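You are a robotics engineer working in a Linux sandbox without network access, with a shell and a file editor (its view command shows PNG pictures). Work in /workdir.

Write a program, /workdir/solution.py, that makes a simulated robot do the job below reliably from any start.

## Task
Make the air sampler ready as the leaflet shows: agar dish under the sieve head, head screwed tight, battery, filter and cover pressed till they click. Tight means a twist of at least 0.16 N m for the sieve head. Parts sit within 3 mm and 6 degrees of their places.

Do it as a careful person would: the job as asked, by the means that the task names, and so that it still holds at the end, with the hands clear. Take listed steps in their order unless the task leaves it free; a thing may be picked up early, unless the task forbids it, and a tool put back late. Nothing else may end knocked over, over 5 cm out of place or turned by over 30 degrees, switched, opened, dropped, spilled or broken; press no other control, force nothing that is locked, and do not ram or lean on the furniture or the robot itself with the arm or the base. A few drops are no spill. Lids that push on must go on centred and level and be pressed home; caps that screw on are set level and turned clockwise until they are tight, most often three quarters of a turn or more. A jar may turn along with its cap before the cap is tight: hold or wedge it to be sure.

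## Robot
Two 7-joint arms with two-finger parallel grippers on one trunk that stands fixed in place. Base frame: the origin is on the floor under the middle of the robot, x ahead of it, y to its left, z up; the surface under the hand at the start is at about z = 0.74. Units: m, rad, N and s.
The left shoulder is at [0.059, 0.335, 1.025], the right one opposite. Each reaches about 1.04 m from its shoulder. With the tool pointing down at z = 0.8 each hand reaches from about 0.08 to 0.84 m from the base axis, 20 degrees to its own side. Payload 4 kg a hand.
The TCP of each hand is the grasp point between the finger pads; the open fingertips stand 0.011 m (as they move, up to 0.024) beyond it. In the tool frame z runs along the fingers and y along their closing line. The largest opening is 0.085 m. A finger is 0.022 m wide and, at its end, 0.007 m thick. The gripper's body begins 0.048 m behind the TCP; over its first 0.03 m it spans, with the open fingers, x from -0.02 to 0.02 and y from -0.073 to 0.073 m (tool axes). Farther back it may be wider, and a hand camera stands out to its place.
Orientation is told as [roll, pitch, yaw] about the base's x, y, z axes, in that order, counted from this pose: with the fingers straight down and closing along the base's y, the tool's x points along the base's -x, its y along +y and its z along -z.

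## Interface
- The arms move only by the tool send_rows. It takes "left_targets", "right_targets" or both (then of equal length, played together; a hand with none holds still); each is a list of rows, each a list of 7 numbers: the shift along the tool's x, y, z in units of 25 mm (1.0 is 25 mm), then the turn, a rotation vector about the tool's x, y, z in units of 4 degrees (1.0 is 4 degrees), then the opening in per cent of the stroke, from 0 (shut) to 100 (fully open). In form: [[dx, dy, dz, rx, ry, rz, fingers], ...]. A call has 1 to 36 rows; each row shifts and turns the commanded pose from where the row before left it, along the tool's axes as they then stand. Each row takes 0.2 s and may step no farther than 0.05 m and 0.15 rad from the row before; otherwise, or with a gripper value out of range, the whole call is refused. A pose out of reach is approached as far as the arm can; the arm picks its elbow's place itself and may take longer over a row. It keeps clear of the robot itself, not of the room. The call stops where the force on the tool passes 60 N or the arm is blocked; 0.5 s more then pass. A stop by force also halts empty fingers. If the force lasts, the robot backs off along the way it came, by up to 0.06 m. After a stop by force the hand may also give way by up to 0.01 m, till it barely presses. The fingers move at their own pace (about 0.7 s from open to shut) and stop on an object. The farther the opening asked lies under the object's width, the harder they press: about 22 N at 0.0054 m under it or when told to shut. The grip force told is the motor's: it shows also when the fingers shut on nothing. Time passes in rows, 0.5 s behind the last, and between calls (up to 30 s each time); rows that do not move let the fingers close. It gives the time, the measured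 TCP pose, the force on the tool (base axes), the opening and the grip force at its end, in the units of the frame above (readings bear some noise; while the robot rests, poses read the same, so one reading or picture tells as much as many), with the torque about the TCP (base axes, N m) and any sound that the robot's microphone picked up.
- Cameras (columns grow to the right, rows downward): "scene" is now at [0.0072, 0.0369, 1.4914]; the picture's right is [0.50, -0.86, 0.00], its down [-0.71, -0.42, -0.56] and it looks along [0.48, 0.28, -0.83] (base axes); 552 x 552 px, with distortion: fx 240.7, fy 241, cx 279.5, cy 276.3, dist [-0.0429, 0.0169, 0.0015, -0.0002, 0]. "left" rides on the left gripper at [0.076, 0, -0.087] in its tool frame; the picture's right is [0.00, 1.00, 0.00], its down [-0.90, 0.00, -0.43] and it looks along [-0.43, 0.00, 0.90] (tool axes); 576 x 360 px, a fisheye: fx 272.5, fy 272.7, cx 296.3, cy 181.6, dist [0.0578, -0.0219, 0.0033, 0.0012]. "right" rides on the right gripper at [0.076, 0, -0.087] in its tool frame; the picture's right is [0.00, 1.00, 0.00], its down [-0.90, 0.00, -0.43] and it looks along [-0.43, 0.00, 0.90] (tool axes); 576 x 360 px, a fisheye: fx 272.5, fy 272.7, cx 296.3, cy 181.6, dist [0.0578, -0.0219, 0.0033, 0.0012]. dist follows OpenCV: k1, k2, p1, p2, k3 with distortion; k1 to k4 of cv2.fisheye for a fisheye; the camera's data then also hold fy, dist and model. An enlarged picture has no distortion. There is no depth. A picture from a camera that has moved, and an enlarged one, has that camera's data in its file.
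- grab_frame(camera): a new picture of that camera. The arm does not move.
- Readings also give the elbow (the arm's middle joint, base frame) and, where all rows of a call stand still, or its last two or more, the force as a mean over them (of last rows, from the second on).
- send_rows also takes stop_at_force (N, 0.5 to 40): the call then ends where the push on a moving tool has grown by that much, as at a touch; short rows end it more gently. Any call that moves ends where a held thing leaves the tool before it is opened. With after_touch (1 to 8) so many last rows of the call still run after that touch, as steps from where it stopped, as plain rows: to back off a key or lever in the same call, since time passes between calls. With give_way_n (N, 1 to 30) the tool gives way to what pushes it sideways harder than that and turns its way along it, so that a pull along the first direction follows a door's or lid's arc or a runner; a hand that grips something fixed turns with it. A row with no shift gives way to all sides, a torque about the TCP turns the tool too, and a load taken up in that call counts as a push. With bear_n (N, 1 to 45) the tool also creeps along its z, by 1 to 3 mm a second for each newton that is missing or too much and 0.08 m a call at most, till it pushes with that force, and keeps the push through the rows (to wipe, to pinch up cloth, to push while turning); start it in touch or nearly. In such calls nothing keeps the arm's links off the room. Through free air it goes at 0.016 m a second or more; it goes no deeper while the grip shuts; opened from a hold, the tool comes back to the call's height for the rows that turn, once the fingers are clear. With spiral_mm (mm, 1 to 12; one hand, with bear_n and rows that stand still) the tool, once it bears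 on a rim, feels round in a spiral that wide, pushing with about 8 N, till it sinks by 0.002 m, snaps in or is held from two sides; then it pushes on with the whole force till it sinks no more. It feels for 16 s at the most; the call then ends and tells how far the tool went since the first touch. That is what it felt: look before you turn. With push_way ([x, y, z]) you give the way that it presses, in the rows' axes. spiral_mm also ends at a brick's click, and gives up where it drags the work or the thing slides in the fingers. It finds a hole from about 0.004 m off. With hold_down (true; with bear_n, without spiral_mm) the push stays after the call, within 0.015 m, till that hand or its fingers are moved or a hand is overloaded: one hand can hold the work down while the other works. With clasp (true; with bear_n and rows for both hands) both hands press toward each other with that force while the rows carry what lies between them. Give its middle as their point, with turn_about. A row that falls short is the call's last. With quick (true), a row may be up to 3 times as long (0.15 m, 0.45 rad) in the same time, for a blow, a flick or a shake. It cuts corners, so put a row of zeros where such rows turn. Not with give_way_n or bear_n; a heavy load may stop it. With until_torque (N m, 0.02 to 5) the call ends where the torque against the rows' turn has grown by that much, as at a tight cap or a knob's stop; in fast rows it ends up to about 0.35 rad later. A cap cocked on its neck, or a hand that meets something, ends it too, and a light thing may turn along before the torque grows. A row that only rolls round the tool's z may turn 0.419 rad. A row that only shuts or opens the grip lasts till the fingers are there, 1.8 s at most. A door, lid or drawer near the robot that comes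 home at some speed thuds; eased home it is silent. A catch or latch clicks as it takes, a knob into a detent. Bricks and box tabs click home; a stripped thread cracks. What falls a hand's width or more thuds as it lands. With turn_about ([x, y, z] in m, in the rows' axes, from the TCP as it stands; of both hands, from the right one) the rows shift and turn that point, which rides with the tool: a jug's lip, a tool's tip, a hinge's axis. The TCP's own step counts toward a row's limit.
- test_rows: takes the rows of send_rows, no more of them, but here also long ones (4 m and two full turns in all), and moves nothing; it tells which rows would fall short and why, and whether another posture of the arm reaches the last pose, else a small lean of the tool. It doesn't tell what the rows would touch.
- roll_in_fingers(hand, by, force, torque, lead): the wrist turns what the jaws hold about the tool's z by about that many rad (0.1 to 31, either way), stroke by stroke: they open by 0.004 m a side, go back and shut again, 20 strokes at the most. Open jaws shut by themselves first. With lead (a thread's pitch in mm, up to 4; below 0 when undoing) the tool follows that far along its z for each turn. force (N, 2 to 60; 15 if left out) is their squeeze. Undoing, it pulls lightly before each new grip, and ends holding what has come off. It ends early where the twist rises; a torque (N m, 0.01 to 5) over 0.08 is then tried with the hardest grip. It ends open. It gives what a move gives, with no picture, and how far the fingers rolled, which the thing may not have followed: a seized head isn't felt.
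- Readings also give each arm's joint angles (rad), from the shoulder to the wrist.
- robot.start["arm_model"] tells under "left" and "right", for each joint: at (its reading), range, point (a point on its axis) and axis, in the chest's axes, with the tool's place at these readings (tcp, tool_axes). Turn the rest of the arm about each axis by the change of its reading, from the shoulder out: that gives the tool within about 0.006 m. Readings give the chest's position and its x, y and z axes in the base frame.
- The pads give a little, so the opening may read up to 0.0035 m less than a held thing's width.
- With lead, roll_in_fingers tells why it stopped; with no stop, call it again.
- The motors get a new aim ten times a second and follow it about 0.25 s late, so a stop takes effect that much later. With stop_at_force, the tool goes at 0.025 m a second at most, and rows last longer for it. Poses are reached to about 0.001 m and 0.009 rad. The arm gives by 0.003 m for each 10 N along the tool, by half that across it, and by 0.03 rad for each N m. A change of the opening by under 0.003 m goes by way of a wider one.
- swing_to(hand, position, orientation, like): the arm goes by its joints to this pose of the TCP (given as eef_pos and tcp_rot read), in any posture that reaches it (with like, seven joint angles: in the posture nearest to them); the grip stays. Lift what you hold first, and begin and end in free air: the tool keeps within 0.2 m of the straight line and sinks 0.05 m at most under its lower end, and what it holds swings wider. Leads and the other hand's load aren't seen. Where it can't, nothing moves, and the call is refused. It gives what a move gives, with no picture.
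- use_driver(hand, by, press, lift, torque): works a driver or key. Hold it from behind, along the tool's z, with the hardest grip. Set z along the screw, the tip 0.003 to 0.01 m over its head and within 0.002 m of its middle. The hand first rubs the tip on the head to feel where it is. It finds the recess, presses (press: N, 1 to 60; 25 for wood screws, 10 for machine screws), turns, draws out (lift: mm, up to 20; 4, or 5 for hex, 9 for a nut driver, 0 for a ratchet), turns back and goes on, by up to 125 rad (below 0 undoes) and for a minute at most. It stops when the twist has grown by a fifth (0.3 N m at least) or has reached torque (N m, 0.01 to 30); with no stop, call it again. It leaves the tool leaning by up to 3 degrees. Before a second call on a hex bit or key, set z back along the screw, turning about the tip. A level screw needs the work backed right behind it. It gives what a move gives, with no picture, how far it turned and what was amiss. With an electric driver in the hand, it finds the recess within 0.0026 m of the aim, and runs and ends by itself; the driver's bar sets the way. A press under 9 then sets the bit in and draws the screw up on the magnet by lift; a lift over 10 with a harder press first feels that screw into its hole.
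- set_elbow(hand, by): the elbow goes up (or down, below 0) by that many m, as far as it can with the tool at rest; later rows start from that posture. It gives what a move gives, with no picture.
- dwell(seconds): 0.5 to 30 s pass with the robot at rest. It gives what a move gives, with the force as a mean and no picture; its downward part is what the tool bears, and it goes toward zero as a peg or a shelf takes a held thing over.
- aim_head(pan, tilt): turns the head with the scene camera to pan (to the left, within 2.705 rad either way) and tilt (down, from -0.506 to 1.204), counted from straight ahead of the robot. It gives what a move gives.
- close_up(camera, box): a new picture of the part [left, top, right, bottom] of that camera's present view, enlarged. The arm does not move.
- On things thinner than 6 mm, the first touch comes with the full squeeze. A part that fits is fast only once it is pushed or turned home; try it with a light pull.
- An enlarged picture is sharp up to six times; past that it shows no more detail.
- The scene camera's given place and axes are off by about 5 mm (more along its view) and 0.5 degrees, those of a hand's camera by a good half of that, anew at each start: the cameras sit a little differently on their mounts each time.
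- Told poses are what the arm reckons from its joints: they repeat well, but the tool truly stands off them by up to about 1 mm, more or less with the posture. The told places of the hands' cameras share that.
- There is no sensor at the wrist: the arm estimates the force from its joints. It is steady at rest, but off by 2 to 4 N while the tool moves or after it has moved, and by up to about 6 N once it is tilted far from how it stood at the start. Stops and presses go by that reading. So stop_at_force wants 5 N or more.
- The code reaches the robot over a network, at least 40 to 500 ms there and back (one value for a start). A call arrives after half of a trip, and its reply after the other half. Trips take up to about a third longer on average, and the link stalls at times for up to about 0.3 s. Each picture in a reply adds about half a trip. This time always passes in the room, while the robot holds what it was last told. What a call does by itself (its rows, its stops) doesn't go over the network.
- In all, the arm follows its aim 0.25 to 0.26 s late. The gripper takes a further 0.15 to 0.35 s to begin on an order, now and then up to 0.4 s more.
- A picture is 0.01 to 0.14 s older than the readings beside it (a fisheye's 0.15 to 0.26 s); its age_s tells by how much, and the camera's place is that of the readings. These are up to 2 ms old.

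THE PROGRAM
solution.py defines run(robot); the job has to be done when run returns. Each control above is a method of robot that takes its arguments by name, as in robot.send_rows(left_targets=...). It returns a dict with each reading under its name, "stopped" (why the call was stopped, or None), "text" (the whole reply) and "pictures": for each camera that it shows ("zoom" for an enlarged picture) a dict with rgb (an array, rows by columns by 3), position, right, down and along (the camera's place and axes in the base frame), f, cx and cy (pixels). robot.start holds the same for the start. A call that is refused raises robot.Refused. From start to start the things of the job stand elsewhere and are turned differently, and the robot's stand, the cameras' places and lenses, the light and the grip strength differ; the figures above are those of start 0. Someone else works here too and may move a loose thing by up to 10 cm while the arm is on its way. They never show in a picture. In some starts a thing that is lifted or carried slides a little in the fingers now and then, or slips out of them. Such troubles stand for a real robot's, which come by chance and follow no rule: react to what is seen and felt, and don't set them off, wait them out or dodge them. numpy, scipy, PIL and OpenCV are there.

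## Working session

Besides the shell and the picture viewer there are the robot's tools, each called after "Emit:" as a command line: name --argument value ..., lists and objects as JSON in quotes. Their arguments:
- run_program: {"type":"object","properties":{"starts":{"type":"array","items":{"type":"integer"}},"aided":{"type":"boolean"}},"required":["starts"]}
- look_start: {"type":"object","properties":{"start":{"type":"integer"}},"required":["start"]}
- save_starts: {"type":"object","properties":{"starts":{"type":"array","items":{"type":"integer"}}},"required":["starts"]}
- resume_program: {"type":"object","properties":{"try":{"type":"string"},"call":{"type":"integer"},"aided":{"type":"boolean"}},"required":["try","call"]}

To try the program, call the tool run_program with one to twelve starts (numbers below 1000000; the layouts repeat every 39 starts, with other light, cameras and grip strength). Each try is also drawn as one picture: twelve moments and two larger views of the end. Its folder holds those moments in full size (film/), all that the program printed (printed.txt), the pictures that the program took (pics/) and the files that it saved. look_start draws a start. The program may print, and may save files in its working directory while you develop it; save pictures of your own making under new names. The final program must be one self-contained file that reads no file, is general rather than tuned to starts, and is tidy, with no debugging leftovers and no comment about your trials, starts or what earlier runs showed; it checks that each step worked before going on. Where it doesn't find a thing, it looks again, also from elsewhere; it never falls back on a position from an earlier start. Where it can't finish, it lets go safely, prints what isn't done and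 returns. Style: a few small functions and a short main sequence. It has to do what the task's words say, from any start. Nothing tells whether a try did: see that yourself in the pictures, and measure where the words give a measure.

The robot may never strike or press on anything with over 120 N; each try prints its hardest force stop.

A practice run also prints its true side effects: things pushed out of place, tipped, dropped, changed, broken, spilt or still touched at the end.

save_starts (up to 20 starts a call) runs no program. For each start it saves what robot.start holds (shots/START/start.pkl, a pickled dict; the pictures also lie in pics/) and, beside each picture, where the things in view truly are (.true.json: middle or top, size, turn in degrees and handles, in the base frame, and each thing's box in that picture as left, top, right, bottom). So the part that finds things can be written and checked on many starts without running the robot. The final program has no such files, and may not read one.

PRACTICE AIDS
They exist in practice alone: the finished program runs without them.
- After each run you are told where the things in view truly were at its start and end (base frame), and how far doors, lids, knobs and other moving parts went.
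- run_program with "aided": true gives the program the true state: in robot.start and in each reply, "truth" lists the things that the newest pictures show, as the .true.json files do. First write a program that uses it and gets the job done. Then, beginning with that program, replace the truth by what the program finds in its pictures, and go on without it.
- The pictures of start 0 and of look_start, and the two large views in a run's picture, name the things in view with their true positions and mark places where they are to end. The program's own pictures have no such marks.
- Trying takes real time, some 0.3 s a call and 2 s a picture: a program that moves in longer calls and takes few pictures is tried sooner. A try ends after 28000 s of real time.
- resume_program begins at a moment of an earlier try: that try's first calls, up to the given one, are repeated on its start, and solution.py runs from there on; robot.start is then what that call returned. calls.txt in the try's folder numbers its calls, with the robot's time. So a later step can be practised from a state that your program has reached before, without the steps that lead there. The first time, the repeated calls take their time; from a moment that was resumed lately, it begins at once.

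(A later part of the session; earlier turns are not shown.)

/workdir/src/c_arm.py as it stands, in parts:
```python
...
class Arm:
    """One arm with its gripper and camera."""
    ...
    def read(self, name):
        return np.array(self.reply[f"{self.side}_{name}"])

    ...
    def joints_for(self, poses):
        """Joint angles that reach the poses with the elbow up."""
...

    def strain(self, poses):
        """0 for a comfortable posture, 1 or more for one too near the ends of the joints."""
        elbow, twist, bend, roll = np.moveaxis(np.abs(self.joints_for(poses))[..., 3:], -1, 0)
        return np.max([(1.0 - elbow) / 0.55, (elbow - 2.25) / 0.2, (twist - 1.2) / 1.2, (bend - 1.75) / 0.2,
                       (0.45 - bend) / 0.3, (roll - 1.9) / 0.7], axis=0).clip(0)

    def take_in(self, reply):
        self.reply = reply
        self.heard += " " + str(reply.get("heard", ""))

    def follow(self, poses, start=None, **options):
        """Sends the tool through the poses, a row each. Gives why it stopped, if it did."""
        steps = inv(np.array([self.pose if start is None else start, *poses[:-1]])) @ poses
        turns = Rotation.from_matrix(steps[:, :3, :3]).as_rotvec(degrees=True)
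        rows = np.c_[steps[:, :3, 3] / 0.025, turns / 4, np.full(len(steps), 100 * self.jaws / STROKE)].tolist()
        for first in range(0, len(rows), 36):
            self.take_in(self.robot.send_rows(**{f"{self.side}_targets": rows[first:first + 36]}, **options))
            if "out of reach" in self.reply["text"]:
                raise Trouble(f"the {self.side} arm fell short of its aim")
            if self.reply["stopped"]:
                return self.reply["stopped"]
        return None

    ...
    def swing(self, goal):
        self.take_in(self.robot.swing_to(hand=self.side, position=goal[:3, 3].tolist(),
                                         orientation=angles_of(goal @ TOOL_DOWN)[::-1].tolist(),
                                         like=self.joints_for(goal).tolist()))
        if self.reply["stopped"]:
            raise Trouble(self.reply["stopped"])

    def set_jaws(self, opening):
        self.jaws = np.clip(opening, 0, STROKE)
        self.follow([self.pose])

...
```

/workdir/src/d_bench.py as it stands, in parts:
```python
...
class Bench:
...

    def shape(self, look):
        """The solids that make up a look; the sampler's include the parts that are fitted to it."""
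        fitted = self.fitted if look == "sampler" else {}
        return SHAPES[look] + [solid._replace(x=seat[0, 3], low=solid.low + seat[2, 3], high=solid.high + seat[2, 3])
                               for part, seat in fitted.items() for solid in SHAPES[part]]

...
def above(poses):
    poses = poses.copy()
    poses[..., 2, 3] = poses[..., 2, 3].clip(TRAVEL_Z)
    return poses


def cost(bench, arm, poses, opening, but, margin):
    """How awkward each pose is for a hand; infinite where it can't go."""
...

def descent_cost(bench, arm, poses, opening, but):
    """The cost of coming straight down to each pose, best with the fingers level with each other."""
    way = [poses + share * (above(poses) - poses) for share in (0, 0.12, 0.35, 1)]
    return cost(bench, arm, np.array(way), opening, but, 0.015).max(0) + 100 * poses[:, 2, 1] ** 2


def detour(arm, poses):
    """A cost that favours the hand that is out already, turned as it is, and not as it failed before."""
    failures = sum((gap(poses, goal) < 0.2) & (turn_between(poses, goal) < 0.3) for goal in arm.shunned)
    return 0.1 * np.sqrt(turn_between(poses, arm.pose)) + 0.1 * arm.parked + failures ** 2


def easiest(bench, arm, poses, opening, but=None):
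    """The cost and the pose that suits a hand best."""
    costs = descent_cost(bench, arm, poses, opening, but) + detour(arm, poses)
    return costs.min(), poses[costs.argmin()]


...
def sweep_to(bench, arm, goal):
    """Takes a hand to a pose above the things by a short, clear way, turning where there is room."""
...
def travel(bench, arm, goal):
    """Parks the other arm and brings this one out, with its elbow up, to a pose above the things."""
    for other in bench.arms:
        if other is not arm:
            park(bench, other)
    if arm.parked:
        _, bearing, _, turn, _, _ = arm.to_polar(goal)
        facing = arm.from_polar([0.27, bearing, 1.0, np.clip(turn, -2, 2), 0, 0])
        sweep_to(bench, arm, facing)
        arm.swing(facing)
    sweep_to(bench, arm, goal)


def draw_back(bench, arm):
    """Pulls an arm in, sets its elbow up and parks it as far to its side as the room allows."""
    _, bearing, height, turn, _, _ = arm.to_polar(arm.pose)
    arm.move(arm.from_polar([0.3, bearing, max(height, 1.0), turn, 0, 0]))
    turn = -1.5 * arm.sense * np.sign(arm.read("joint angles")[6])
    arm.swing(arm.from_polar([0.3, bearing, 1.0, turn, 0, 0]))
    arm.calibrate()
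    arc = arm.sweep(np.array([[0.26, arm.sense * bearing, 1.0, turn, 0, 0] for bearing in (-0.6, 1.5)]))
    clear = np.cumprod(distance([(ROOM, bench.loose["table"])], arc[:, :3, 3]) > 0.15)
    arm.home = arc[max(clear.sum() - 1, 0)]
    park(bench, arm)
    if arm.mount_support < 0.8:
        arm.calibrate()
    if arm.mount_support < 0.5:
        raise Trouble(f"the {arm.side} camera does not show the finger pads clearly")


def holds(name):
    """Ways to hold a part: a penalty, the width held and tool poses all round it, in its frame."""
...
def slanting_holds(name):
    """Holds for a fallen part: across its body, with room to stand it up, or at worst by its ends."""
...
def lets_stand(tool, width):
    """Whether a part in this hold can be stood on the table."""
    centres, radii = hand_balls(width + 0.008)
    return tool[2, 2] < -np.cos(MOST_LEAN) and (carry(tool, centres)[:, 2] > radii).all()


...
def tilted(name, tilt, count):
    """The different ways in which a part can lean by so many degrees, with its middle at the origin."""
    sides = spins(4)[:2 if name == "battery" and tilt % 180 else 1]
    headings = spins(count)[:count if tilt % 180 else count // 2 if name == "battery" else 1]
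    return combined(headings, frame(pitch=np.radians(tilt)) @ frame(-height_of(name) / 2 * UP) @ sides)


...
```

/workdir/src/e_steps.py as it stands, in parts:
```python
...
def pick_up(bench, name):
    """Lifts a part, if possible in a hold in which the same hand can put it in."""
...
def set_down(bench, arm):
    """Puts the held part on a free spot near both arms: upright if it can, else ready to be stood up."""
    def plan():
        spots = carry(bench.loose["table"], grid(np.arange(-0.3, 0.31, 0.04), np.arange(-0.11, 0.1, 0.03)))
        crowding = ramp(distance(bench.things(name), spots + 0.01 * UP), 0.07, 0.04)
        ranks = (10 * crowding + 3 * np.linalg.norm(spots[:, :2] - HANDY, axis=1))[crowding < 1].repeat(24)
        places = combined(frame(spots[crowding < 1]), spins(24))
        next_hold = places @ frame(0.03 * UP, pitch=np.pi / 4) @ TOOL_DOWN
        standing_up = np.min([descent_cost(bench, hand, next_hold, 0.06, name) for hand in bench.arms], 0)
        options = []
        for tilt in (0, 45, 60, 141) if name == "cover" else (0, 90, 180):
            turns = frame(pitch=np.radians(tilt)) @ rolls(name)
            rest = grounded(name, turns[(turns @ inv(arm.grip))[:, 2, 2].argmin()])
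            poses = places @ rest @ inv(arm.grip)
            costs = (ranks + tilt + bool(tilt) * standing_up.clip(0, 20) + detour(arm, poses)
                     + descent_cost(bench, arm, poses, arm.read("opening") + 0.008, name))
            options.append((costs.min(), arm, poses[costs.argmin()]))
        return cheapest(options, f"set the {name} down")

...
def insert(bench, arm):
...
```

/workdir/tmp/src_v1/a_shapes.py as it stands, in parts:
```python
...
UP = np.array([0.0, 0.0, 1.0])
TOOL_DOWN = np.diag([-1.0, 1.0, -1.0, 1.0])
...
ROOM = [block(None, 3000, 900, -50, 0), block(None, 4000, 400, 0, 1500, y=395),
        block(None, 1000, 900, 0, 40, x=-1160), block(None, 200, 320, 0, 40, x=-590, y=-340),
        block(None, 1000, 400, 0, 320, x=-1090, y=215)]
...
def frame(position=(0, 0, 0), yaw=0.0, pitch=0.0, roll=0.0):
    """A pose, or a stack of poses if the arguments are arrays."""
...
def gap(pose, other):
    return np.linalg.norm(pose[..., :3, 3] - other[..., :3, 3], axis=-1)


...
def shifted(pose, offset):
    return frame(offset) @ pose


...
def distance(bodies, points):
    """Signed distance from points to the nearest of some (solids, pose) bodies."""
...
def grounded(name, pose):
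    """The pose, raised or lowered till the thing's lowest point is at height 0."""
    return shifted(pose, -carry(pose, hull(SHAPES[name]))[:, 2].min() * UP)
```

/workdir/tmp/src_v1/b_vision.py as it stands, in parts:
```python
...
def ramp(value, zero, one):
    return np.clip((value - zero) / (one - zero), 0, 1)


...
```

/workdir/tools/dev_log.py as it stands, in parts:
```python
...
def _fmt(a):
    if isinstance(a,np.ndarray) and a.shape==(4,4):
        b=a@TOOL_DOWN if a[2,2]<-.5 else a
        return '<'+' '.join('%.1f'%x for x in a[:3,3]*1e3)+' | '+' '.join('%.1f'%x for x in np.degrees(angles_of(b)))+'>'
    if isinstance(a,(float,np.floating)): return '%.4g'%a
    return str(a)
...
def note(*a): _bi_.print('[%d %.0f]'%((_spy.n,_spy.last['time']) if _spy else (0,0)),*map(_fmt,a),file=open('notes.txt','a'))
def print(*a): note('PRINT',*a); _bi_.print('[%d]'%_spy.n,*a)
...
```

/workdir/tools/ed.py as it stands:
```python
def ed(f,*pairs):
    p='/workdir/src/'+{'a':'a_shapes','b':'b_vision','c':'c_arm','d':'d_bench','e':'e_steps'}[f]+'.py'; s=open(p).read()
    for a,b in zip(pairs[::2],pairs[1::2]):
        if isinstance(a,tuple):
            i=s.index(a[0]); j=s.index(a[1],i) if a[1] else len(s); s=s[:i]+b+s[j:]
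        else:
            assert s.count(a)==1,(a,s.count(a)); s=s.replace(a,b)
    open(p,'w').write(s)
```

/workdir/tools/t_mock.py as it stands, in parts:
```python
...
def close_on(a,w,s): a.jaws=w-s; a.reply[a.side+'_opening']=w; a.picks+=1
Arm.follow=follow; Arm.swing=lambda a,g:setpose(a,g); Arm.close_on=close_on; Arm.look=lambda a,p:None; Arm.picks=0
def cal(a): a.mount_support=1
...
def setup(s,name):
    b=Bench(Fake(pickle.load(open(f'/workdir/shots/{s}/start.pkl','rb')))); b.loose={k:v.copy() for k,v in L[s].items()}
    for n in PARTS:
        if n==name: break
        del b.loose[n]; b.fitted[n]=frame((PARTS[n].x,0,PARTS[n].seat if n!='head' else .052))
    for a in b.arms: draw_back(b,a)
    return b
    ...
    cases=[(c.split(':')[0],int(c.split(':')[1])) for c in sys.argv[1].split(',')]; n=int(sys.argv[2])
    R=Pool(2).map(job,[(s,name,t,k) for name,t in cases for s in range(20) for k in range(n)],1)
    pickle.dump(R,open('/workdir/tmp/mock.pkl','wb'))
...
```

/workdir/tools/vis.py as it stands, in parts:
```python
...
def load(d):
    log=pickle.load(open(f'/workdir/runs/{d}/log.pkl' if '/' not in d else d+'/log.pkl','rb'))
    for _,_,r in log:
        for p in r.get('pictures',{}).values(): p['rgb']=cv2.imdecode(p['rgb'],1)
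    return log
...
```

```bash
cd /workdir && python3 - <<'E'
import sys; sys.path.insert(0,'tools')
from ed import ed
ed('c','''    def strain(self, poses):''','''    def elbow_for(self, poses):
        turn, lift = np.moveaxis(self.joints_for(poses)[..., :2], -1, 0)
        return self.shoulder + self.links[0] * frame(yaw=-self.sense * turn, pitch=lift)[..., :3, 2]

    def strain(self, poses):''',
'''            if "out of reach" in self.reply["text"]:
''','''            if "out of reach" in self.reply["text"] or "arm was blocked" in self.reply["text"]:
                self.shunned.append(poses[-1])
''',
'''    def set_jaws(self, opening):''','''    def raise_elbow(self):
        self.take_in(self.robot.set_elbow(hand=self.side, by=0.15))
        note("elbow raised", self.read("elbow"), self.read("joint angles"), self.pose)

    def set_jaws(self, opening):''')
ed('d','''def descent_cost(bench, arm, poses, opening, but):
    """The cost of coming straight down to each pose, best with the fingers level with each other."""
    way = [poses + share * (above(poses) - poses) for share in (0, 0.12, 0.35, 1)]
    return cost(bench, arm, np.array(way), opening, but, 0.015).max(0) + 100 * poses[:, 2, 1] ** 2
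''','''def descent_cost(bench, arm, poses, opening, but):
    """The cost of coming straight down to each pose, best with level fingers and the elbow off the wall."""
    way = [poses + share * (above(poses) - poses) for share in (0, 0.12, 0.35, 1)]
    elbow_room = bench.room_at(arm.elbow_for(poses))
    return (cost(bench, arm, np.array(way), opening, but, 0.015).max(0) + 100 * poses[:, 2, 1] ** 2
            + np.where(elbow_room > 0.14, 20 * ramp(elbow_room, 0.26, 0.14) ** 2, np.inf))
''','''        arm.swing(facing)
    sweep_to(bench, arm, goal)
''','''        arm.swing(facing)
    sweep_to(bench, arm, goal)
    if bench.room_at(arm.read("elbow")) < min(0.23, bench.room_at(arm.elbow_for(goal)) - 0.03):
        arm.raise_elbow()
''','distance([(ROOM, bench.loose["table"])], arc[:, :3, 3]) > 0.15','bench.room_at(arc[:, :3, 3]) > 0.15',
'''    def shape(self, look):''','''    def room_at(self, points):
        """How far points are from the wall and the furniture."""
        return distance([(ROOM, self.loose["table"])], points)

    def shape(self, look):''')
ed('e','''            costs = (ranks + tilt + bool(tilt) * standing_up.clip(0, 20) + detour(arm, poses)
''','''            elsewhere = gap(above(poses), arm.pose) > 0.015
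            costs = (ranks + tilt + bool(tilt) * standing_up.clip(0, 20) + detour(arm, poses) + elsewhere
''')
E
sed -i 's/for s in range(20)/for s in range(39)/' tools/t_mock.py tools/t_mock2.py
python3 - <<'E'
s=open('/workdir/tools/t_mock.py').read()
s=s.replace("Arm.follow=follow; Arm.swing","Arm.raise_elbow=lambda a:None; Arm.follow=follow; Arm.swing")
open('/workdir/tools/t_mock.py','w').write(s)
E
cd tools && time python3 t_mock2.py 3
```

```text
ok 113 of 117 picks [  0   0   0   3   0 114]
(32, 1) cover the left hand has no clear way 5 <581.3 68.4 740.0 | -27.0 0.0 0.0> []
(33, 0) sampler the left hand has no clear way 3 <678.3 316.6 740.0 | 111.0 0.0 0.0> []
(33, 1) dish the left hand has no clear way 3 <339.7 -138.9 740.0 | 34.0 0.0 0.0> []
(33, 2) sampler the left hand has no clear way 3 <699.4 307.4 740.0 | 111.0 0.0 0.0> []
(37, 0) sampler ok 5 <559.2 -20.8 740.0 | -15.0 0.0 0.0> ['no hand has room to look at the table']
real	5m38.719s
user	11m8.027s
sys	0m0.187s
```

```bash
cd /workdir/tools && time python3 t_mock.py battery:90,filter:90,filter:180,head:90,cover:141 2
```

```text
('battery', 90) ok 77 of 78 picks [ 0  5 48 22  2] t 3.6
    (33, 'battery', 90, 1) no hand can hold the battery so that it goes in 0 <715.3 211.3 762.2 | 170.0 0.0 90.0> 2 sampler
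('filter', 90) ok 77 of 78 picks [ 0 38 39] t 1.4
    (8, 'filter', 90, 1) no hand has room to reach the filter 0 <755.2 -29.0 755.9 | 55.0 90.0 0.0> 17 sampler
('filter', 180) ok 73 of 78 picks [ 0  0 62 11] t 4.3
    (8, 'filter', 180, 1) no hand can hold the filter so that it goes in 0 <769.2 -8.9 789.0 | 0.0 0.0 0.0> 25 sampler
    (13, 'filter', 180, 0) no hand can hold the filter so that it goes in 30 <639.3 280.6 789.0 | 0.0 0.0 0.0> 111 sampler
    (13, 'filter', 180, 1) no hand can hold the filter so that it goes in 30 <661.1 215.5 789.0 | 0.0 0.0 0.0> 46 sampler
    (36, 'filter', 180, 0) no hand can hold the filter so that it goes in 30 <849.8 101.6 789.0 | 0.0 0.0 0.0> 54 leaflet
    (36, 'filter', 180, 1) no hand can hold the filter so that it goes in 30 <875.1 101.4 789.0 | 0.0 0.0 0.0> 39 leaflet
('head', 90) ok 78 of 78 picks [ 0 63 15] t 1.1
('cover', 141) ok 78 of 78 picks [ 0  0 55 23] t 2.8
real	9m12.805s
user	18m8.516s
sys	0m7.752s
```

```bash
cd /workdir/tools && python3 - <<'E'
import pickle
R=pickle.load(open('../tmp/mock.pkl','rb'))
for r in R:
    if r[0] in [(13,'filter',180,0),(36,'filter',180,0)]:
        print(r[0]); L=r[5]; print('\n'.join([l for i,l in enumerate(L) if l!=L[i-1]][:10]))
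R=pickle.load(open('../tmp/mock2.pkl','rb'))
for r in R:
    if r[0] in [(33,0),(32,1)]:
        print(r[0]); L=r[6]; print('\n'.join([l for i,l in enumerate(L) if l!=L[i-1]][-4:]))
E
```

```text
(13, 'filter', 180, 0)
plan take the filter 54.3 right <635.3 269.7 772.3 | -110.0 45.0 0.0> 0.0319 0.0479
plan take the filter 54.1 right <635.3 269.7 772.3 | -110.0 45.0 0.0> 0.0319 0.0479
plan set the filter down 96.2 right <313.5 -111.5 767.5 | -150.0 -45.0 -0.0>
plan set the filter down 95.1 right <313.5 -111.5 767.5 | -150.0 -45.0 -0.0>
plan take the filter 49.6 right <305.2 -116.3 770.4 | -150.0 -10.0 0.0> 0.0319 0.0479
plan take the filter 49.5 right <305.2 -116.3 770.4 | -150.0 -10.0 0.0> 0.0319 0.0479
plan set the filter down 93.1 right <305.2 -116.3 771.4 | -150.0 -10.0 0.0>
plan take the filter 49.5 right <305.2 -116.3 770.4 | -150.0 -10.0 0.0> 0.0319 0.0479
plan set the filter down 93.1 right <305.2 -116.3 771.4 | -150.0 -10.0 0.0>
plan take the filter 49.5 right <305.2 -116.3 770.4 | -150.0 -10.0 0.0> 0.0319 0.0479
(36, 'filter', 180, 0)
plan take the filter 54.3 left <838.3 99.6 772.3 | -170.0 45.0 0.0> 0.0319 0.0479
plan take the filter 54.1 left <838.3 99.6 772.3 | -170.0 45.0 0.0> 0.0319 0.0479
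plan set the filter down 95.6 left <732.1 92.5 767.5 | -90.0 -45.0 -0.0>
plan set the filter down 94.5 left <732.1 92.5 767.5 | -90.0 -45.0 -0.0>
plan take the filter 52.8 left <732.1 89.3 768.5 | -90.0 -30.0 0.0> 0.0319 0.0479
plan set the filter down 94.4 left <732.1 89.3 769.5 | -90.0 -30.0 0.0>
plan take the filter 52.8 left <732.1 89.3 768.5 | -90.0 -30.0 -0.0> 0.0319 0.0479
plan set the filter down 94.4 left <732.1 89.3 769.5 | -90.0 -30.0 0.0>
plan take the filter 52.8 left <732.1 89.3 768.5 | -90.0 -30.0 0.0> 0.0319 0.0479
plan set the filter down 94.4 left <732.1 89.3 769.5 | -90.0 -30.0 -0.0>
(32, 1)
plan look at the table 0.0871 left <302.5 465.8 980.0 | -45.0 0.0 0.0>
plan look at the table 0.0841 left <355.5 237.8 980.0 | -90.0 0.0 0.0>
plan look at the table 2.11e-09 left <355.6 737.8 980.0 | -90.0 0.0 0.0>
plan look at the table 0.105 left <280.6 882.8 980.0 | 0.0 0.0 0.0>
(33, 0)
plan look at the table 0.0633 left <611.2 78.5 980.0 | 120.0 0.0 0.0>
plan look at the table 0.0253 left <434.5 -98.3 980.0 | 120.0 0.0 0.0>
plan look at the table 0.432 left <697.5 267.2 980.0 | 45.0 0.0 0.0>
plan look at the table 1.49 left <784.5 354.2 923.5 | 45.0 -25.8 0.0>
```

```bash
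cd /workdir && cat > tmp/q.py <<'E'
import sys; sys.path.insert(0,'tools')
from t_mock import *
for s,xy in ((13,(.6393,.2806)),(36,(.8498,.1016))):
    b=setup(s,'filter'); b.loose['filter']=shifted(grounded('filter',tilted('filter',180,1)[0]),[*xy,.74])
    a=vis.pick_up(b,'filter'); vis.set_down(b,a); P=b.loose['filter']; print(vis._fmt(P),P[:3,2])
    c=P[:3,3]+.0245*P[:3,2]; yaw=np.arctan2(P[1,2],P[0,2])
    for arm in b.arms:
        for org in (P[:3,3],c):
            nh=frame([*org[:2],.74],yaw)@frame(0.03*UP,pitch=np.pi/4)@TOOL_DOWN
            print(arm.side,'est',descent_cost(b,arm,nh[None],.06,'filter'),vis._fmt(nh),arm.strain(np.array([nh,above(nh)])))
        for pen,w,tools in [*holds('filter'),*slanting_holds('filter')]:
            if lets_stand(tools[0],w) and tools[0][2,2]>-.72:
                Q=P@tools; k=Q[:,2,2].argmin(); q=Q[k]
                print('   ',arm.side,'%.1f'%pen,easiest(b,arm,Q,w+.007,'filter')[0],vis._fmt(q),arm.strain(np.array([q,above(q)])),arm.joints_for(q)[3:],arm.joints_for(above(q))[3:],b.room_at(arm.elbow_for(q)).round(3))
E
python3 tmp/q.py
```

```text
<327.9 -103.2 754.9 | 120.0 -20.0 -90.0> [-0.87 -0.5   0.  ]
left est [2.01] <327.9 -103.2 770.0 | -150.0 45.0 0.0> [0.84 0.56]
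left est [inf] <306.7 -115.4 770.0 | -150.0 45.0 0.0> [0.84 0.58]
    left 1.6 inf <287.6 -126.4 764.5 | 30.0 -45.0 -0.0> [0. 0.] [1.39 0.75 1.21 0.65] [1.36 0.7  1.41 0.83] 0.487
    left 1.6 inf <287.6 -126.4 764.5 | -150.0 45.0 0.0> [0.85 0.59] [ 1.39  0.75  1.21 -2.49] [ 1.36  0.7   1.41 -2.31] 0.487
    left 6.3 inf <291.1 -124.4 766.5 | 30.0 -45.0 -0.0> [0. 0.] [1.4  0.75 1.21 0.65] [1.37 0.7  1.4  0.83] 0.49
    left 6.3 inf <291.1 -124.4 766.5 | -150.0 45.0 0.0> [0.84 0.59] [ 1.4   0.75  1.21 -2.49] [ 1.37  0.7   1.4  -2.31] 0.49
    left 7.5 inf <292.6 -123.6 767.6 | 30.0 -36.0 -0.0> [0. 0.] [1.47 0.67 1.07 0.74] [1.41 0.6  1.3  0.92] 0.52
    left 7.5 inf <292.6 -123.6 767.6 | -150.0 36.0 0.0> [0.72 0.45] [ 1.47  0.67  1.07 -2.4 ] [ 1.41  0.6   1.3  -2.22] 0.52
right est [inf] <327.9 -103.2 770.0 | -150.0 45.0 0.0> [3.08 2.58]
right est [inf] <306.7 -115.4 770.0 | -150.0 45.0 0.0> [3.55 2.89]
    right 1.6 inf <287.6 -126.4 764.5 | 30.0 -45.0 -0.0> [4.08 3.16] [ 3.07  2.55  2.24 -0.9 ] [2.88 2.43 0.73 0.06] 0.214
    right 1.6 inf <287.6 -126.4 764.5 | -150.0 45.0 0.0> [4.08 3.16] [3.07 2.55 2.24 2.24] [ 2.88  2.43  0.73 -3.08] 0.214
    right 6.3 inf <291.1 -124.4 766.5 | 30.0 -45.0 -0.0> [3.97 3.11] [ 3.04  2.61  2.16 -0.8 ] [2.87 2.45 0.73 0.07] 0.25
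    right 6.3 inf <291.1 -124.4 766.5 | -150.0 45.0 0.0> [3.97 3.11] [3.04 2.61 2.16 2.34] [ 2.87  2.45  0.73 -3.08] 0.25
    right 7.5 inf <292.6 -123.6 767.6 | 30.0 -36.0 -0.0> [3.25 2.28] [ 2.9   2.87  1.38 -0.34] [2.71 2.13 0.32 0.59] 0.41
    right 7.5 inf <292.6 -123.6 767.6 | -150.0 36.0 0.0> [3.25 2.28] [2.9  2.87 1.38 2.8 ] [ 2.71  2.13  0.32 -2.55] 0.41
<732.1 109.2 754.9 | 180.0 -80.0 -90.0> [ 0. -1.  0.]
left est [inf] <732.1 109.2 770.0 | -90.0 45.0 0.0> [1.82 1.82]
left est [inf] <732.1 84.7 770.0 | -90.0 45.0 0.0> [1.82 1.82]
    left 1.6 inf <732.1 62.6 764.5 | 90.0 -45.0 0.0> [1.82 1.82] [0.   0.67 1.96 1.06] [0.   0.72 2.09 1.18] 0.264
    left 1.6 inf <732.1 62.6 764.5 | -90.0 45.0 -0.0> [1.82 1.82] [ 0.    0.67  1.96 -2.08] [ 0.    0.72  2.09 -1.96] 0.264
    left 6.3 inf <732.1 66.6 766.5 | 90.0 -45.0 0.0> [1.82 1.82] [0.   0.67 1.96 1.07] [0.   0.72 2.09 1.19] 0.265
    left 6.3 inf <732.1 66.6 766.5 | -90.0 45.0 -0.0> [1.82 1.82] [ 0.    0.67  1.96 -2.07] [ 0.    0.72  2.09 -1.95] 0.265
    left 7.5 inf <732.1 68.3 767.6 | 90.0 -36.0 0.0> [1.82 1.82] [0.   0.54 1.89 1.08] [0.   0.58 2.04 1.17] 0.281
    left 7.5 inf <732.1 68.3 767.6 | -90.0 36.0 -0.0> [1.82 1.82] [ 0.    0.54  1.89 -2.07] [ 0.    0.58  2.04 -1.97] 0.281
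right est [2.48] <732.1 109.2 770.0 | -90.0 45.0 0.0> [0.82 0.94]
right est [inf] <732.1 84.7 770.0 | -90.0 45.0 0.0> [0.69 0.8 ]
    right 1.6 inf <732.1 62.6 764.5 | 90.0 -45.0 0.0> [0.6 0.7] [ 0.67 -0.88  1.09 -1.41] [ 0.62 -0.81  1.24 -1.6 ] 0.223
    right 1.6 inf <732.1 62.6 764.5 | -90.0 45.0 -0.0> [0.6 0.7] [ 0.67 -0.88  1.09  1.73] [ 0.62 -0.81  1.24  1.55] 0.223
    right 6.3 inf <732.1 66.6 766.5 | 90.0 -45.0 0.0> [0.62 0.71] [ 0.66 -0.88  1.09 -1.42] [ 0.61 -0.81  1.24 -1.6 ] 0.225
    right 6.3 inf <732.1 66.6 766.5 | -90.0 45.0 -0.0> [0.62 0.71] [ 0.66 -0.88  1.09  1.72] [ 0.61 -0.81  1.24  1.54] 0.225
    right 7.5 inf <732.1 68.3 767.6 | 90.0 -36.0 0.0> [0.78 1.02] [ 0.57 -0.67  1.12 -1.61] [ 0.44 -0.61  1.33 -1.79] 0.244
    right 7.5 inf <732.1 68.3 767.6 | -90.0 36.0 -0.0> [0.78 1.02] [ 0.57 -0.67  1.12  1.53] [ 0.44 -0.61  1.33  1.36] 0.244
```

```bash
cd /workdir; ls; ls src tools tmp; wc -l src/*.py
```

```text
pics
runs
shots
solution.py
src
start0
tmp
tools
src:
a_shapes.py
b_vision.py
c_arm.py
d_bench.py
e_steps.py

tmp:
a.png
all.png
b.png
b_vision_old.py
cast.pkl
cast_small.pkl
cramp.pkl
dragtest.py
drop.py
e1.py
e2.py
e3.py
e4.py
elbows.pkl
exp.py
final_v1.py
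find.pkl
fixL.py
flip.py
l34.pkl
lim.py
lim2.py
m1.py
merit.pkl
merit_head.pkl
mock.pkl
mock2.pkl
o.png
q.py
refit.pkl
res.py
s34.png
seat.pkl
src_012
src_v1
t_merit_head.py
v1.py
v2.py
views_dish.pkl
views_head.pkl
x.py

tools:
M0.npy
ba1.py
ba2.py
ba3.py
ba4.py
ba5.py
ba6.py
base.py
build.sh
cal.pkl
crops.py
dev_log.py
ed.py
final.py
layouts.pkl
mk_layouts.py
mk_layouts2.py
mont.py
rect.py
show.py
t_anew.py
t_cal.py
t_cal2.py
t_cast.py
t_cast2.py
t_cast3.py
t_cast4.py
t_col.py
t_cramp.py
t_drag.py
t_elbow.py
t_fallen.py
t_find.py
t_leaf.py
t_leaflet.py
t_load.py
t_merit.py
t_mock.py
t_mock2.py
t_over.py
t_prop.py
t_refit.py
t_ring.py
t_screw.py
t_seat.py
t_slips.py
t_table.py
t_table2.py
t_var2.py
t_var3.py
t_variant.py
t_wall.py
t_why.py
vis.py
  205 src/a_shapes.py
  217 src/b_vision.py
  180 src/c_arm.py
  392 src/d_bench.py
  400 src/e_steps.py
 1394 total
```

```bash
cd /workdir; cat src/a_*.py src/b_*.py
```

```text
"""Makes the air sampler ready in the leaflet's order: battery, filter, dish, sieve head, cover.

Things are modelled as a few rounded blocks. The same blocks serve to find them in pictures, to
measure them by their outlines and to keep the hands clear of them. Poses are 4 x 4 matrices.
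"""
from collections import Counter, namedtuple
from copy import copy
from functools import lru_cache
from itertools import product

import cv2
import numpy as np
from numpy.linalg import inv
from scipy.spatial.transform import Rotation

MM = 0.001
TABLE_Z = 0.74
UP = np.array([0.0, 0.0, 1.0])
TOOL_DOWN = np.diag([-1.0, 1.0, -1.0, 1.0])


# ------------------------------------------------------------------------------------- shapes

Solid = namedtuple("Solid", "colour x y low high half_x half_y corner bevel under wall")


def block(colour, length, width, low, high, x=0, y=0, corner=0, bevel=0, under=0, wall=np.inf):
    """An upright block in mm, rounded at its corners, its upper edge and its under edge."""
    sizes = (x, y, low, high, length / 2, width / 2, corner, bevel, under, wall)
    return Solid(colour, *(MM * size for size in sizes))


def disc(colour, diameter, low, high, **details):
    return block(colour, diameter, diameter, low, high, corner=diameter / 2, **details)


SHAPES = {
    "table": [block("table", 780, 425, -1, 0)],
    "leaflet": [block("print", 426, 245, -4, 2, y=182.5), block("not table", 420, 70, -3, 0, y=35)],
    "sampler": [block("white", 200, 96, 4, 48, corner=6, bevel=6, under=6),
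                block("dark", 33, 55, 48, 63, x=-68), disc("dark", 33, 48, 60, x=-12),
                disc("metal", 58, 48, 51, x=55, bevel=1), disc(None, 47, 51, 65, x=55)],
    "battery": [block("yellow", 22, 44, 0, 40, under=1.6), block("black", 22.4, 44.4, 40, 46),
                block("yellow", 22, 44, 46, 50.7, bevel=1.6)],
    "filter": [disc("blue", 31.9, 44.2, 49, bevel=1), disc("blue", 31.9, 11, 15),
               disc("white", 31.9, 15, 44.2), disc("blue", 17, 0, 11)],
    "dish": [disc("red", 35.9, 6, 6.1), disc("rim", 36.9, 15.1, 15.11),
             disc(None, 36, 0, 6), disc(None, 38, 0, 15, wall=1)],
    "head": [disc("metal", 52.6, 32.2, 32.21), disc("holes", 35.3, 32.2, 32.21), disc(None, 54.6, 0, 31.2)],
    "cover": [disc("green", 61.5, 0, 10, bevel=1.3), disc(None, 18, 10, 27)],
    "fallen dish": [disc("pink", 37.6, 0, 6), disc("white", 37.6, 6, 15)],
    "fallen head": [disc("metal", 55, 0, 32.2, bevel=1), disc("metal", 55.2, -0.1, -0.09),
                    disc("metal", 49.4, -0.1, -0.09), disc("holes", 35.3, 32.3, 32.31)],
}
FALLEN_LOOKS = {"dish": "fallen dish", "head": "fallen head"}
# What the hands keep away from, with a margin: in the table's, the leaflet's and the base frame.
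ROOM = [block(None, 3000, 900, -50, 0), block(None, 4000, 400, 0, 1500, y=395),
        block(None, 1000, 900, 0, 40, x=-1160), block(None, 200, 320, 0, 40, x=-590, y=-340),
        block(None, 1000, 400, 0, 320, x=-1090, y=215)]
BOARD = [block(None, 428, 330, -60, 4, y=150)]
TRUNK = [block(None, 270, 920, 840, 910), disc(None, 150, 900, 1600),
         disc(None, 140, 900, 1400, x=60, y=330), disc(None, 140, 900, 1400, x=60, y=-330)]
IDLE_HAND = [block(None, 175, 160, -400, 20, x=25, corner=50)]
# The grey flanks and the rubber faces of the open finger pads, in a frame along the closing line.
ACROSS = np.array([[1.0, 0, 0, 0], [0, 0, -1, 0], [0, 1, 0, 0], [0, 0, 0, 1]])
OPEN_PADS = [solid for side in (-1, 1) for solid in (
    block("metal", 0.01, 34.1, side * 46.6 - 2.5, side * 46.6 + 2.5, x=11, y=-9.55),
    block("black", 22.3, 44, side * 43.4 - 0.75, side * 43.4 + 0.75, y=-11, corner=5))]

# In the sampler's frame: a part's place along it, and the height of its foot at the mouth and when
# seated. Over the part's foot: the fingertips and the middle of the hold. Its widths to the fingers.
Part = namedtuple("Part", "x mouth seat tips hold widths")
PARTS = {name: Part(*(MM * np.array(size) for size in sizes)) for name, sizes in {
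    "battery": (-68, 63, 48, 21, 38, (44, 22)),
    "filter": (-12, 60, 49, 22, 37, (32,)),
    "dish": (55, 65, 60, 7.5, 13, (38,)),
    "head": (55, 65, 61, 15, 25, (54,)),
    "cover": (55, 84, 77, 13, 22, (18,)),
}.items()}
CLICKING = ("battery", "filter", "cover")
COLOURFUL = ("battery", "filter", "dish", "cover")


def fingertip(opening):
    """How far the fingertips stand beyond the TCP; the fingers swing on 57 mm links."""
    return np.sqrt(0.05715 ** 2 - (opening / 2 - 0.005) ** 2) - 0.0324


def finger_solids(opening):
    """Pad, back and knuckle of both fingers, in the tool frame."""
    tip, half = fingertip(opening) / MM, opening / 2 / MM
    layers = [(23, 0, 7.5, 38, 0), (18, 7, 14, 45, 7), (38, 2, 34, 100, 40)]
    return [block(None, width, outer - inner, tip - back, tip - front, y=side * (half + (inner + outer) / 2))
            for width, inner, outer, back, front in layers for side in (-1, 1)]


def hand_balls(opening):
    """Centres and radii of balls that fill the hand, its camera and the wrist, in the tool frame."""
    tip, half = fingertip(opening) / MM, opening / 2 / MM
    finger = [(x, half + 3.5, tip - 3.5, 4) for x in (-8, 0, 8)]
    finger += [(x, half + 7, tip - back, 7.5) for x in (-4, 4) for back in (14, 24, 34)]
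    finger += [(x, half + 18, tip - 54, 16) for x in (-4, 4)] + [(0, half / 2 + 33, -54, 20), (0, 50, -75, 22)]
    body = [(0, 0, -90, 42), (0, 0, -135, 46), (0, 0, -185, 48), (0, 0, -245, 50), (0, 0, -310, 60),
            (82, 0, -102, 27), (60, 0, -125, 22), (-48, 0, -125, 25), (50, 25, -170, 28), (50, -25, -170, 28)]
    balls = MM * np.array(body + finger + [(x, -y, z, radius) for x, y, z, radius in finger])
    return balls[:, :3], balls[:, 3]


# ----------------------------------------------------------------------------------- geometry

def frame(position=(0, 0, 0), yaw=0.0, pitch=0.0, roll=0.0):
    """A pose, or a stack of poses if the arguments are arrays."""
    angles = np.stack(np.broadcast_arrays(roll, pitch, yaw), -1)
    shape = np.broadcast_shapes(angles.shape, np.shape(position))[:-1]
    turn = Rotation.from_euler("xyz", angles.reshape(-1, 3)).as_matrix()
    pose = np.tile(np.eye(4), shape + (1, 1))
    pose[..., :3, :3] = turn.reshape(angles.shape + (3,))
    pose[..., :3, 3] = position
    return pose


def angles_of(pose):
    """Yaw, pitch and roll of a pose."""
    return Rotation.from_matrix(pose[:3, :3]).as_euler("ZYX")


def gap(pose, other):
    return np.linalg.norm(pose[..., :3, 3] - other[..., :3, 3], axis=-1)


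def grid(xs, ys, zs=(0.0,)):
    return np.stack(np.meshgrid(xs, ys, zs), -1).reshape(-1, 3)


def spins(count):
    """Turns about z, evenly spread over the circle."""
    return frame(yaw=np.arange(count) * 2 * np.pi / count)


def turn_between(poses, other):
    """Roughly the angle between poses."""
    return np.abs(poses - other)[..., :3, :3].max((-2, -1))


def combined(poses, others):
    """Each of some poses followed by each of some others."""
    return (poses[:, None] @ others).reshape(-1, 4, 4)


def shifted(pose, offset):
    return frame(offset) @ pose


def carry(pose, points):
    """Points given in the frame of a pose (or of each of a stack), in the frame outside it."""
    return points @ np.swapaxes(pose[..., :3, :3], -1, -2) + pose[..., None, :3, 3]


def distance_to(solid, points):
    """Signed distance from points, in the frame of a thing, to one of its solids."""
    dx = np.abs(points[..., 0] - solid.x) - solid.half_x + solid.corner
    dy = np.abs(points[..., 1] - solid.y) - solid.half_y + solid.corner
    side = np.hypot(dx.clip(0), dy.clip(0)) + np.maximum(dx, dy).clip(None, 0) - solid.corner
    side = np.maximum(side, -side - solid.wall)
    over = np.maximum(solid.low - points[..., 2], points[..., 2] - solid.high)
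    return np.hypot(side.clip(0), over.clip(0)) + np.maximum(side, over).clip(None, 0)


def distance(bodies, points):
    """Signed distance from points to the nearest of some (solids, pose) bodies."""
    nearest = np.ones(points.shape[:-1])
    for solids, pose in bodies:
        local = (points - pose[:3, 3]) @ pose[:3, :3]
        for solid in solids:
            nearest = np.minimum(nearest, distance_to(solid, local))
    return nearest


@lru_cache(maxsize=None)
def vertices(solid):
    """Points whose convex hull is the solid."""
    angle = (np.arange(64) + 0.5) * np.pi / 32
    way = np.stack([np.cos(angle), np.sin(angle)], 1)
    arc = [(1 - np.sin(a), 1 - np.cos(a)) for a in np.linspace(0, np.pi / 2, 5)]
    levels = ([(solid.high - solid.bevel * depth, solid.bevel * inset) for depth, inset in arc]
              + [(solid.low + solid.under * depth, solid.under * inset) for depth, inset in arc])
    rings = []
    for z, inset in levels:
        radius = max(solid.corner - inset, 0)
        core = np.array([solid.half_x, solid.half_y]) - inset - radius
        rings.append(np.c_[np.sign(way) * core + way * radius + [solid.x, solid.y], np.full(64, z)])
    return np.unique(np.vstack(rings), axis=0)


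def hull(solids):
    return np.vstack([vertices(solid) for solid in solids])


def height_of(name):
    return max(solid.high for solid in SHAPES[name])


def grounded(name, pose):
    """The pose, raised or lowered till the thing's lowest point is at height 0."""
    return shifted(pose, -carry(pose, hull(SHAPES[name]))[:, 2].min() * UP)


# ------------------------------------------------------------------------------------- vision

SPANS = (16, 10, 6, 4, 2.5, 2.5)    # how far off, in pixels, the rounds of a fit look for edges


def ramp(value, zero, one):
    return np.clip((value - zero) / (one - zero), 0, 1)


def colour_maps(rgb):
    """How much each pixel has each colour; the table, the bluest bright area, tells the light's cast."""
    image = cv2.GaussianBlur(rgb, (0, 0), 0.8) + 8
    red, blue = (np.log(image[..., k] / image[..., 1]) for k in (0, 2))
    light = image.mean(2)
    blueness = np.where((blue - red < 0.55) & (np.abs(blue + red) < 0.13) & (light > 80), blue - red, -1)
    table = blueness >= np.percentile(blueness, 97) - 0.18
    table &= light > 0.8 * np.percentile(light[table], 90)
    red, blue = red - np.median(red[table]) - 0.15, blue - np.median(blue[table]) + 0.18
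    light = light / np.median(light[table])
    plain = ramp(np.hypot(red, blue), 0.19, 0.11)
    maps = {
        "yellow": ramp(-blue, 0.3, 0.6) * ramp(np.abs(red - 0.15), 0.5, 0.3),
        "green": ramp(np.minimum(-red, -blue), 0.15, 0.3) * ramp(-red, 0.28, 0.45),
        "blue": ramp(blue - red, 0.62, 0.85) * ramp(blue, 0.2, 0.35),
        "red": ramp(red, 0.08, 0.25) * ramp(blue, -0.4, -0.2),
        "pink": ramp(red, -0.01, 0.05) * ramp(np.hypot(red, blue - 0.05), 0.25, 0.18) * ramp(light, 0.5, 0.7),
        "white": plain * ramp(light, 0.6, 0.85),
        "metal": plain * ramp(light, 0.3, 0.5),
        "dark": ramp(np.hypot(red, blue), 0.4, 0.25) * ramp(light, 0.95, 0.75),
        "black": ramp(light, 0.7, 0.5),
    }
    maps["table"] = ramp(np.hypot(red + 0.15, blue - 0.18), 0.18, 0.1) * ramp(light, 0.45, 0.6)
    maps["not table"] = 1 - maps["table"]
    maps["rim"] = cv2.GaussianBlur(light, (0, 0), 1.0) / cv2.GaussianBlur(light, (0, 0), 2.5) - 1
    maps["holes"] = -maps["rim"]
    maps["print"] = ramp(cv2.GaussianBlur(np.abs(maps["rim"]), (0, 0), 5), 0.006, 0.016) * maps["not table"]
    return maps


def camera_pose(picture):
    pose = np.eye(4)
    pose[:3] = np.transpose([picture[key] for key in ("right", "down", "along", "position")])
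    return pose


class View:
    """A picture, the pose of its camera and the bodies that screen a part of it."""

    def __init__(self, picture, pose=None, screens=()):
        self.picture, self.screens = picture, list(screens)
        self.pose = camera_pose(picture) if pose is None else pose
        self.rgb = picture["rgb"].astype(np.float32)
        self.maps = colour_maps(self.rgb)
        self.is_close = self.pose[2, 3] < TABLE_Z + 0.5

    def behind(self, bodies):
        view = copy(self)
        view.screens = self.screens + bodies
        return view

    def project(self, points):
        local = (points - self.pose[:3, 3]) @ self.pose[:3, :3]
        centre = np.array([self.picture["cx"], self.picture["cy"]]) - 0.5
        return local[..., :2] / local[..., 2:].clip(0.01) * self.picture["f"] + centre

    def holds(self, pixels):
        return ((pixels > 3) & (pixels < np.array(self.rgb.shape[1::-1]) - 4)).all(-1)

    def unhidden(self, points, bodies):
        rays = points + np.multiply.outer(np.geomspace(0.004, 0.8, 60), self.pose[:3, 3] - points)
        return distance(bodies, rays).min(0) > -0.2 * MM

    def shows(self, points):
        return self.holds(self.project(points)) & self.unhidden(points, self.screens)


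def sample(image, pixels):
    """Values of an image at rows of pixel positions."""
    return cv2.remap(image, pixels.astype(np.float32), None, cv2.INTER_LINEAR,
                     borderMode=cv2.BORDER_REPLICATE)


def outline(view, corners, pose):
    """Points on the silhouette round some corners of a thing, and their outward picture normals."""
    pixels = view.project(carry(pose, corners))
    loop = cv2.convexHull(pixels.astype(np.float32), returnPoints=False)[:, 0]
    start, end = loop, np.roll(loop, -1)
    sides = pixels[end] - pixels[start]
    lengths = np.linalg.norm(sides, axis=1) + 1e-9
    ends = np.cumsum(lengths)
    along = np.arange(0.5, ends[-1], max(3, ends[-1] / 250))
    k = np.searchsorted(ends, along)
    back = ((ends[k] - along) / lengths[k])[:, None]
    normals = np.c_[sides[k, 1], -sides[k, 0]] / lengths[k, None]
    return corners[start[k]] * back + corners[end[k]] * (1 - back), normals


def find_edges(view, colour, pixels, normals, span):
    """Along each normal, the nearby edge at which the colour ends, and how distinct it is."""
    steps = np.arange(-span - 3, span + 3.25, 0.5)
    lines = pixels[:, None] + steps[:, None] * normals[:, None]
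    across = normals[:, None, ::-1] * [1, -1]
    profile = sum(sample(view.rgb, lines + k * across) for k in (-1, 0, 1)) / 3
    slope = np.linalg.norm(np.roll(profile, -2, 1) - np.roll(profile, 2, 1), axis=2)
    share = sample(view.maps[colour], lines)
    gate = np.maximum(np.roll(share, 4, 1) * (1 - np.roll(share, -4, 1)), 0.3 * (span < 5))
    if colour == "metal":
        gate = 0.7
    elif colour in ("rim", "holes"):
        gate, slope = 1.0, 300 * share.clip(0)
    peak = (slope >= np.roll(slope, 1, 1)) & (slope > np.roll(slope, -1, 1)) & (np.abs(steps) <= span)
    merit = peak * gate * ramp(slope, 6, 40)
    rows, k = np.arange(len(pixels)), (merit * np.sqrt(slope) / (1 + (steps / span) ** 2)).argmax(1)
    before, at, after = (slope[rows, k + i] for i in (-1, 0, 1))
    offset = steps[k] + 0.25 * ((after - before) / (2 * at - before - after + 1e-6)).clip(-1, 1)
    return pixels + offset[:, None] * normals, merit[rows, k]


def match_outline(view, solids, pose, span):
    """Visible outline points of a thing, with their normals, matched pixels and weights."""
    matches = [(np.zeros((0, 3)), np.zeros((0, 2)), np.zeros((0, 2)), np.zeros(0))]
    for solid in solids:
        if solid.colour in (None, "print"):
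            continue
        points, normals = outline(view, vertices(solid), pose)
        pixels = view.project(carry(pose, points))
        in_front = view.screens + [([other for other in solids if other != solid], pose)]
        seen = view.holds(pixels) & view.unhidden(carry(pose, points), in_front)
        if seen.any():
            points, normals, pixels = points[seen], normals[seen], pixels[seen]
            matches.append((points, normals, *find_edges(view, solid.colour, pixels, normals, span)))
    return [np.concatenate(column) for column in zip(*matches)]


def fit(view, solids, guess, slack, axes=None, spans=SPANS):
    """Moves a thing till its outline lies on the picture's edges.

    slack is how unsure the guess is along and about the x, y and z of a frame (a level one by default).
    Gives the pose and the share of the visible outline that an edge bears out.
    """
    def moved(change):
        x, y, z, roll, pitch, yaw = np.moveaxis(change * slack, -1, 0)
        return axes @ frame(np.stack([x, y, z], -1), yaw, pitch, roll) @ inv(axes) @ guess

    axes = frame(guess[:3, 3]) if axes is None else axes
    change = np.zeros(6)
    for span in spans:
        points, normals, found, merit = match_outline(view, solids, moved(change), span)
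        if len(points) < 12:
            return guess, 0.0
        for _ in range(4):
            trials = moved(change + np.vstack([np.zeros(6), 0.01 * np.eye(6)]))
            errors = ((view.project(carry(trials, points)) - found) * normals).sum(-1)
            error, slopes = errors[0], (errors[1:] - errors[0]) / 0.01
            weighted = slopes * merit / (1 + (error / (0.2 * span)) ** 2) / span ** 2
            change = change - np.linalg.solve(weighted @ slopes.T + np.eye(6), weighted @ error + change)
    near_enough = np.clip(0.5 * MM * view.picture["f"] / gap(view.pose, guess), 1.2, 2)
    return moved(change), np.mean((merit > 0.08) & (np.abs(error) < near_enough))


def best_fit(fits):
    return max(fits, key=lambda result: result[1])


def refit(view, solids, pose, slack, axes=None):
    """Measures a thing anew, both as if it had moved a little and as if it had not."""
    return best_fit(fit(view, solids, pose, slack, axes, spans) for spans in (SPANS, SPANS[2:]))


def colour_score(view, solids, turn, places):
    """For a thing turned so at each place: how well it has its colours, and lacks them round about."""
    def share(colour, points):
        pixels = view.project(places[:, None] + points)
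        return cv2.remap(view.maps[colour], pixels.astype(np.float32), None, cv2.INTER_LINEAR).mean(1)

    middle, spread = shifted(turn, places.mean(0)), np.linspace(-0.92, 0.92, 7)
    coloured, shares, weights = [s for s in solids if s.colour not in (None, "rim", "holes")], 0, 1e-6
    for solid in coloured:
        points = grid(solid.x + solid.half_x * spread, solid.y + solid.half_y * spread,
                      np.linspace(solid.low, solid.high, 7)[1::2])
        points = points[distance_to(solid, points) < 1e-6]
        seen = view.unhidden(carry(middle, points), [([s for s in solids if s != solid], middle)])
        if seen.any():
            shares += seen.mean() * share(solid.colour, carry(turn, points[seen]))
            weights += seen.mean()
    points, normals = outline(view, hull(coloured), middle)
    halo = carry(turn, points) + (5 * MM + 0.06 * solids[0].half_x) * normals @ view.pose[:3, :2].T
    return shares / weights - 0.7 * share(solids[0].colour, halo[::len(halo) // 40 + 1])


def search(view, solids, places, turns, count, least_score):
    """The few most likely, distinct poses of a thing among some places and turns."""
    main, found = solids[0], []
    probes = grid([-0.4 * main.half_x, 0.4 * main.half_x], [-0.7 * main.half_y, 0.7 * main.half_y],
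                  [(main.low + main.high) / 2])
    middles = places + carry(np.array(turns), probes).mean((0, 1))
    to_colour = cv2.distanceTransform((view.maps[main.colour] < 0.3).astype(np.uint8), cv2.DIST_L2, 3)
    pixels = view.project(middles)
    near = view.holds(pixels)
    near[near] = (to_colour[tuple(pixels[near].astype(int).T[::-1])] / view.picture["f"]
                  * np.linalg.norm(middles[near] - view.pose[:3, 3], axis=1) < 0.05)
    places = places[near][view.shows(middles[near])]
    for turn in turns if len(places) else ():
        pixels = view.project(places[:, None] + carry(turn, probes))
        likely = places[(sample(view.maps[main.colour], pixels) * view.holds(pixels)).mean(1) > 0.3]
        if len(likely):
            scores = colour_score(view, solids, turn, likely)
            found += [(scores[k], shifted(turn, likely[k])) for k in np.argsort(-scores)[:max(40 // len(turns), 4)]]
    best = []
    for score, pose in sorted(found, key=lambda entry: -entry[0]):
        if score < least_score or len(best) == count:
            break
        if all(gap(pose, other) > 0.012 + 0.15 * main.half_x or turn_between(pose, other) > 0.6 for _, other in best):
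            best.append((score, pose))
    return best
```

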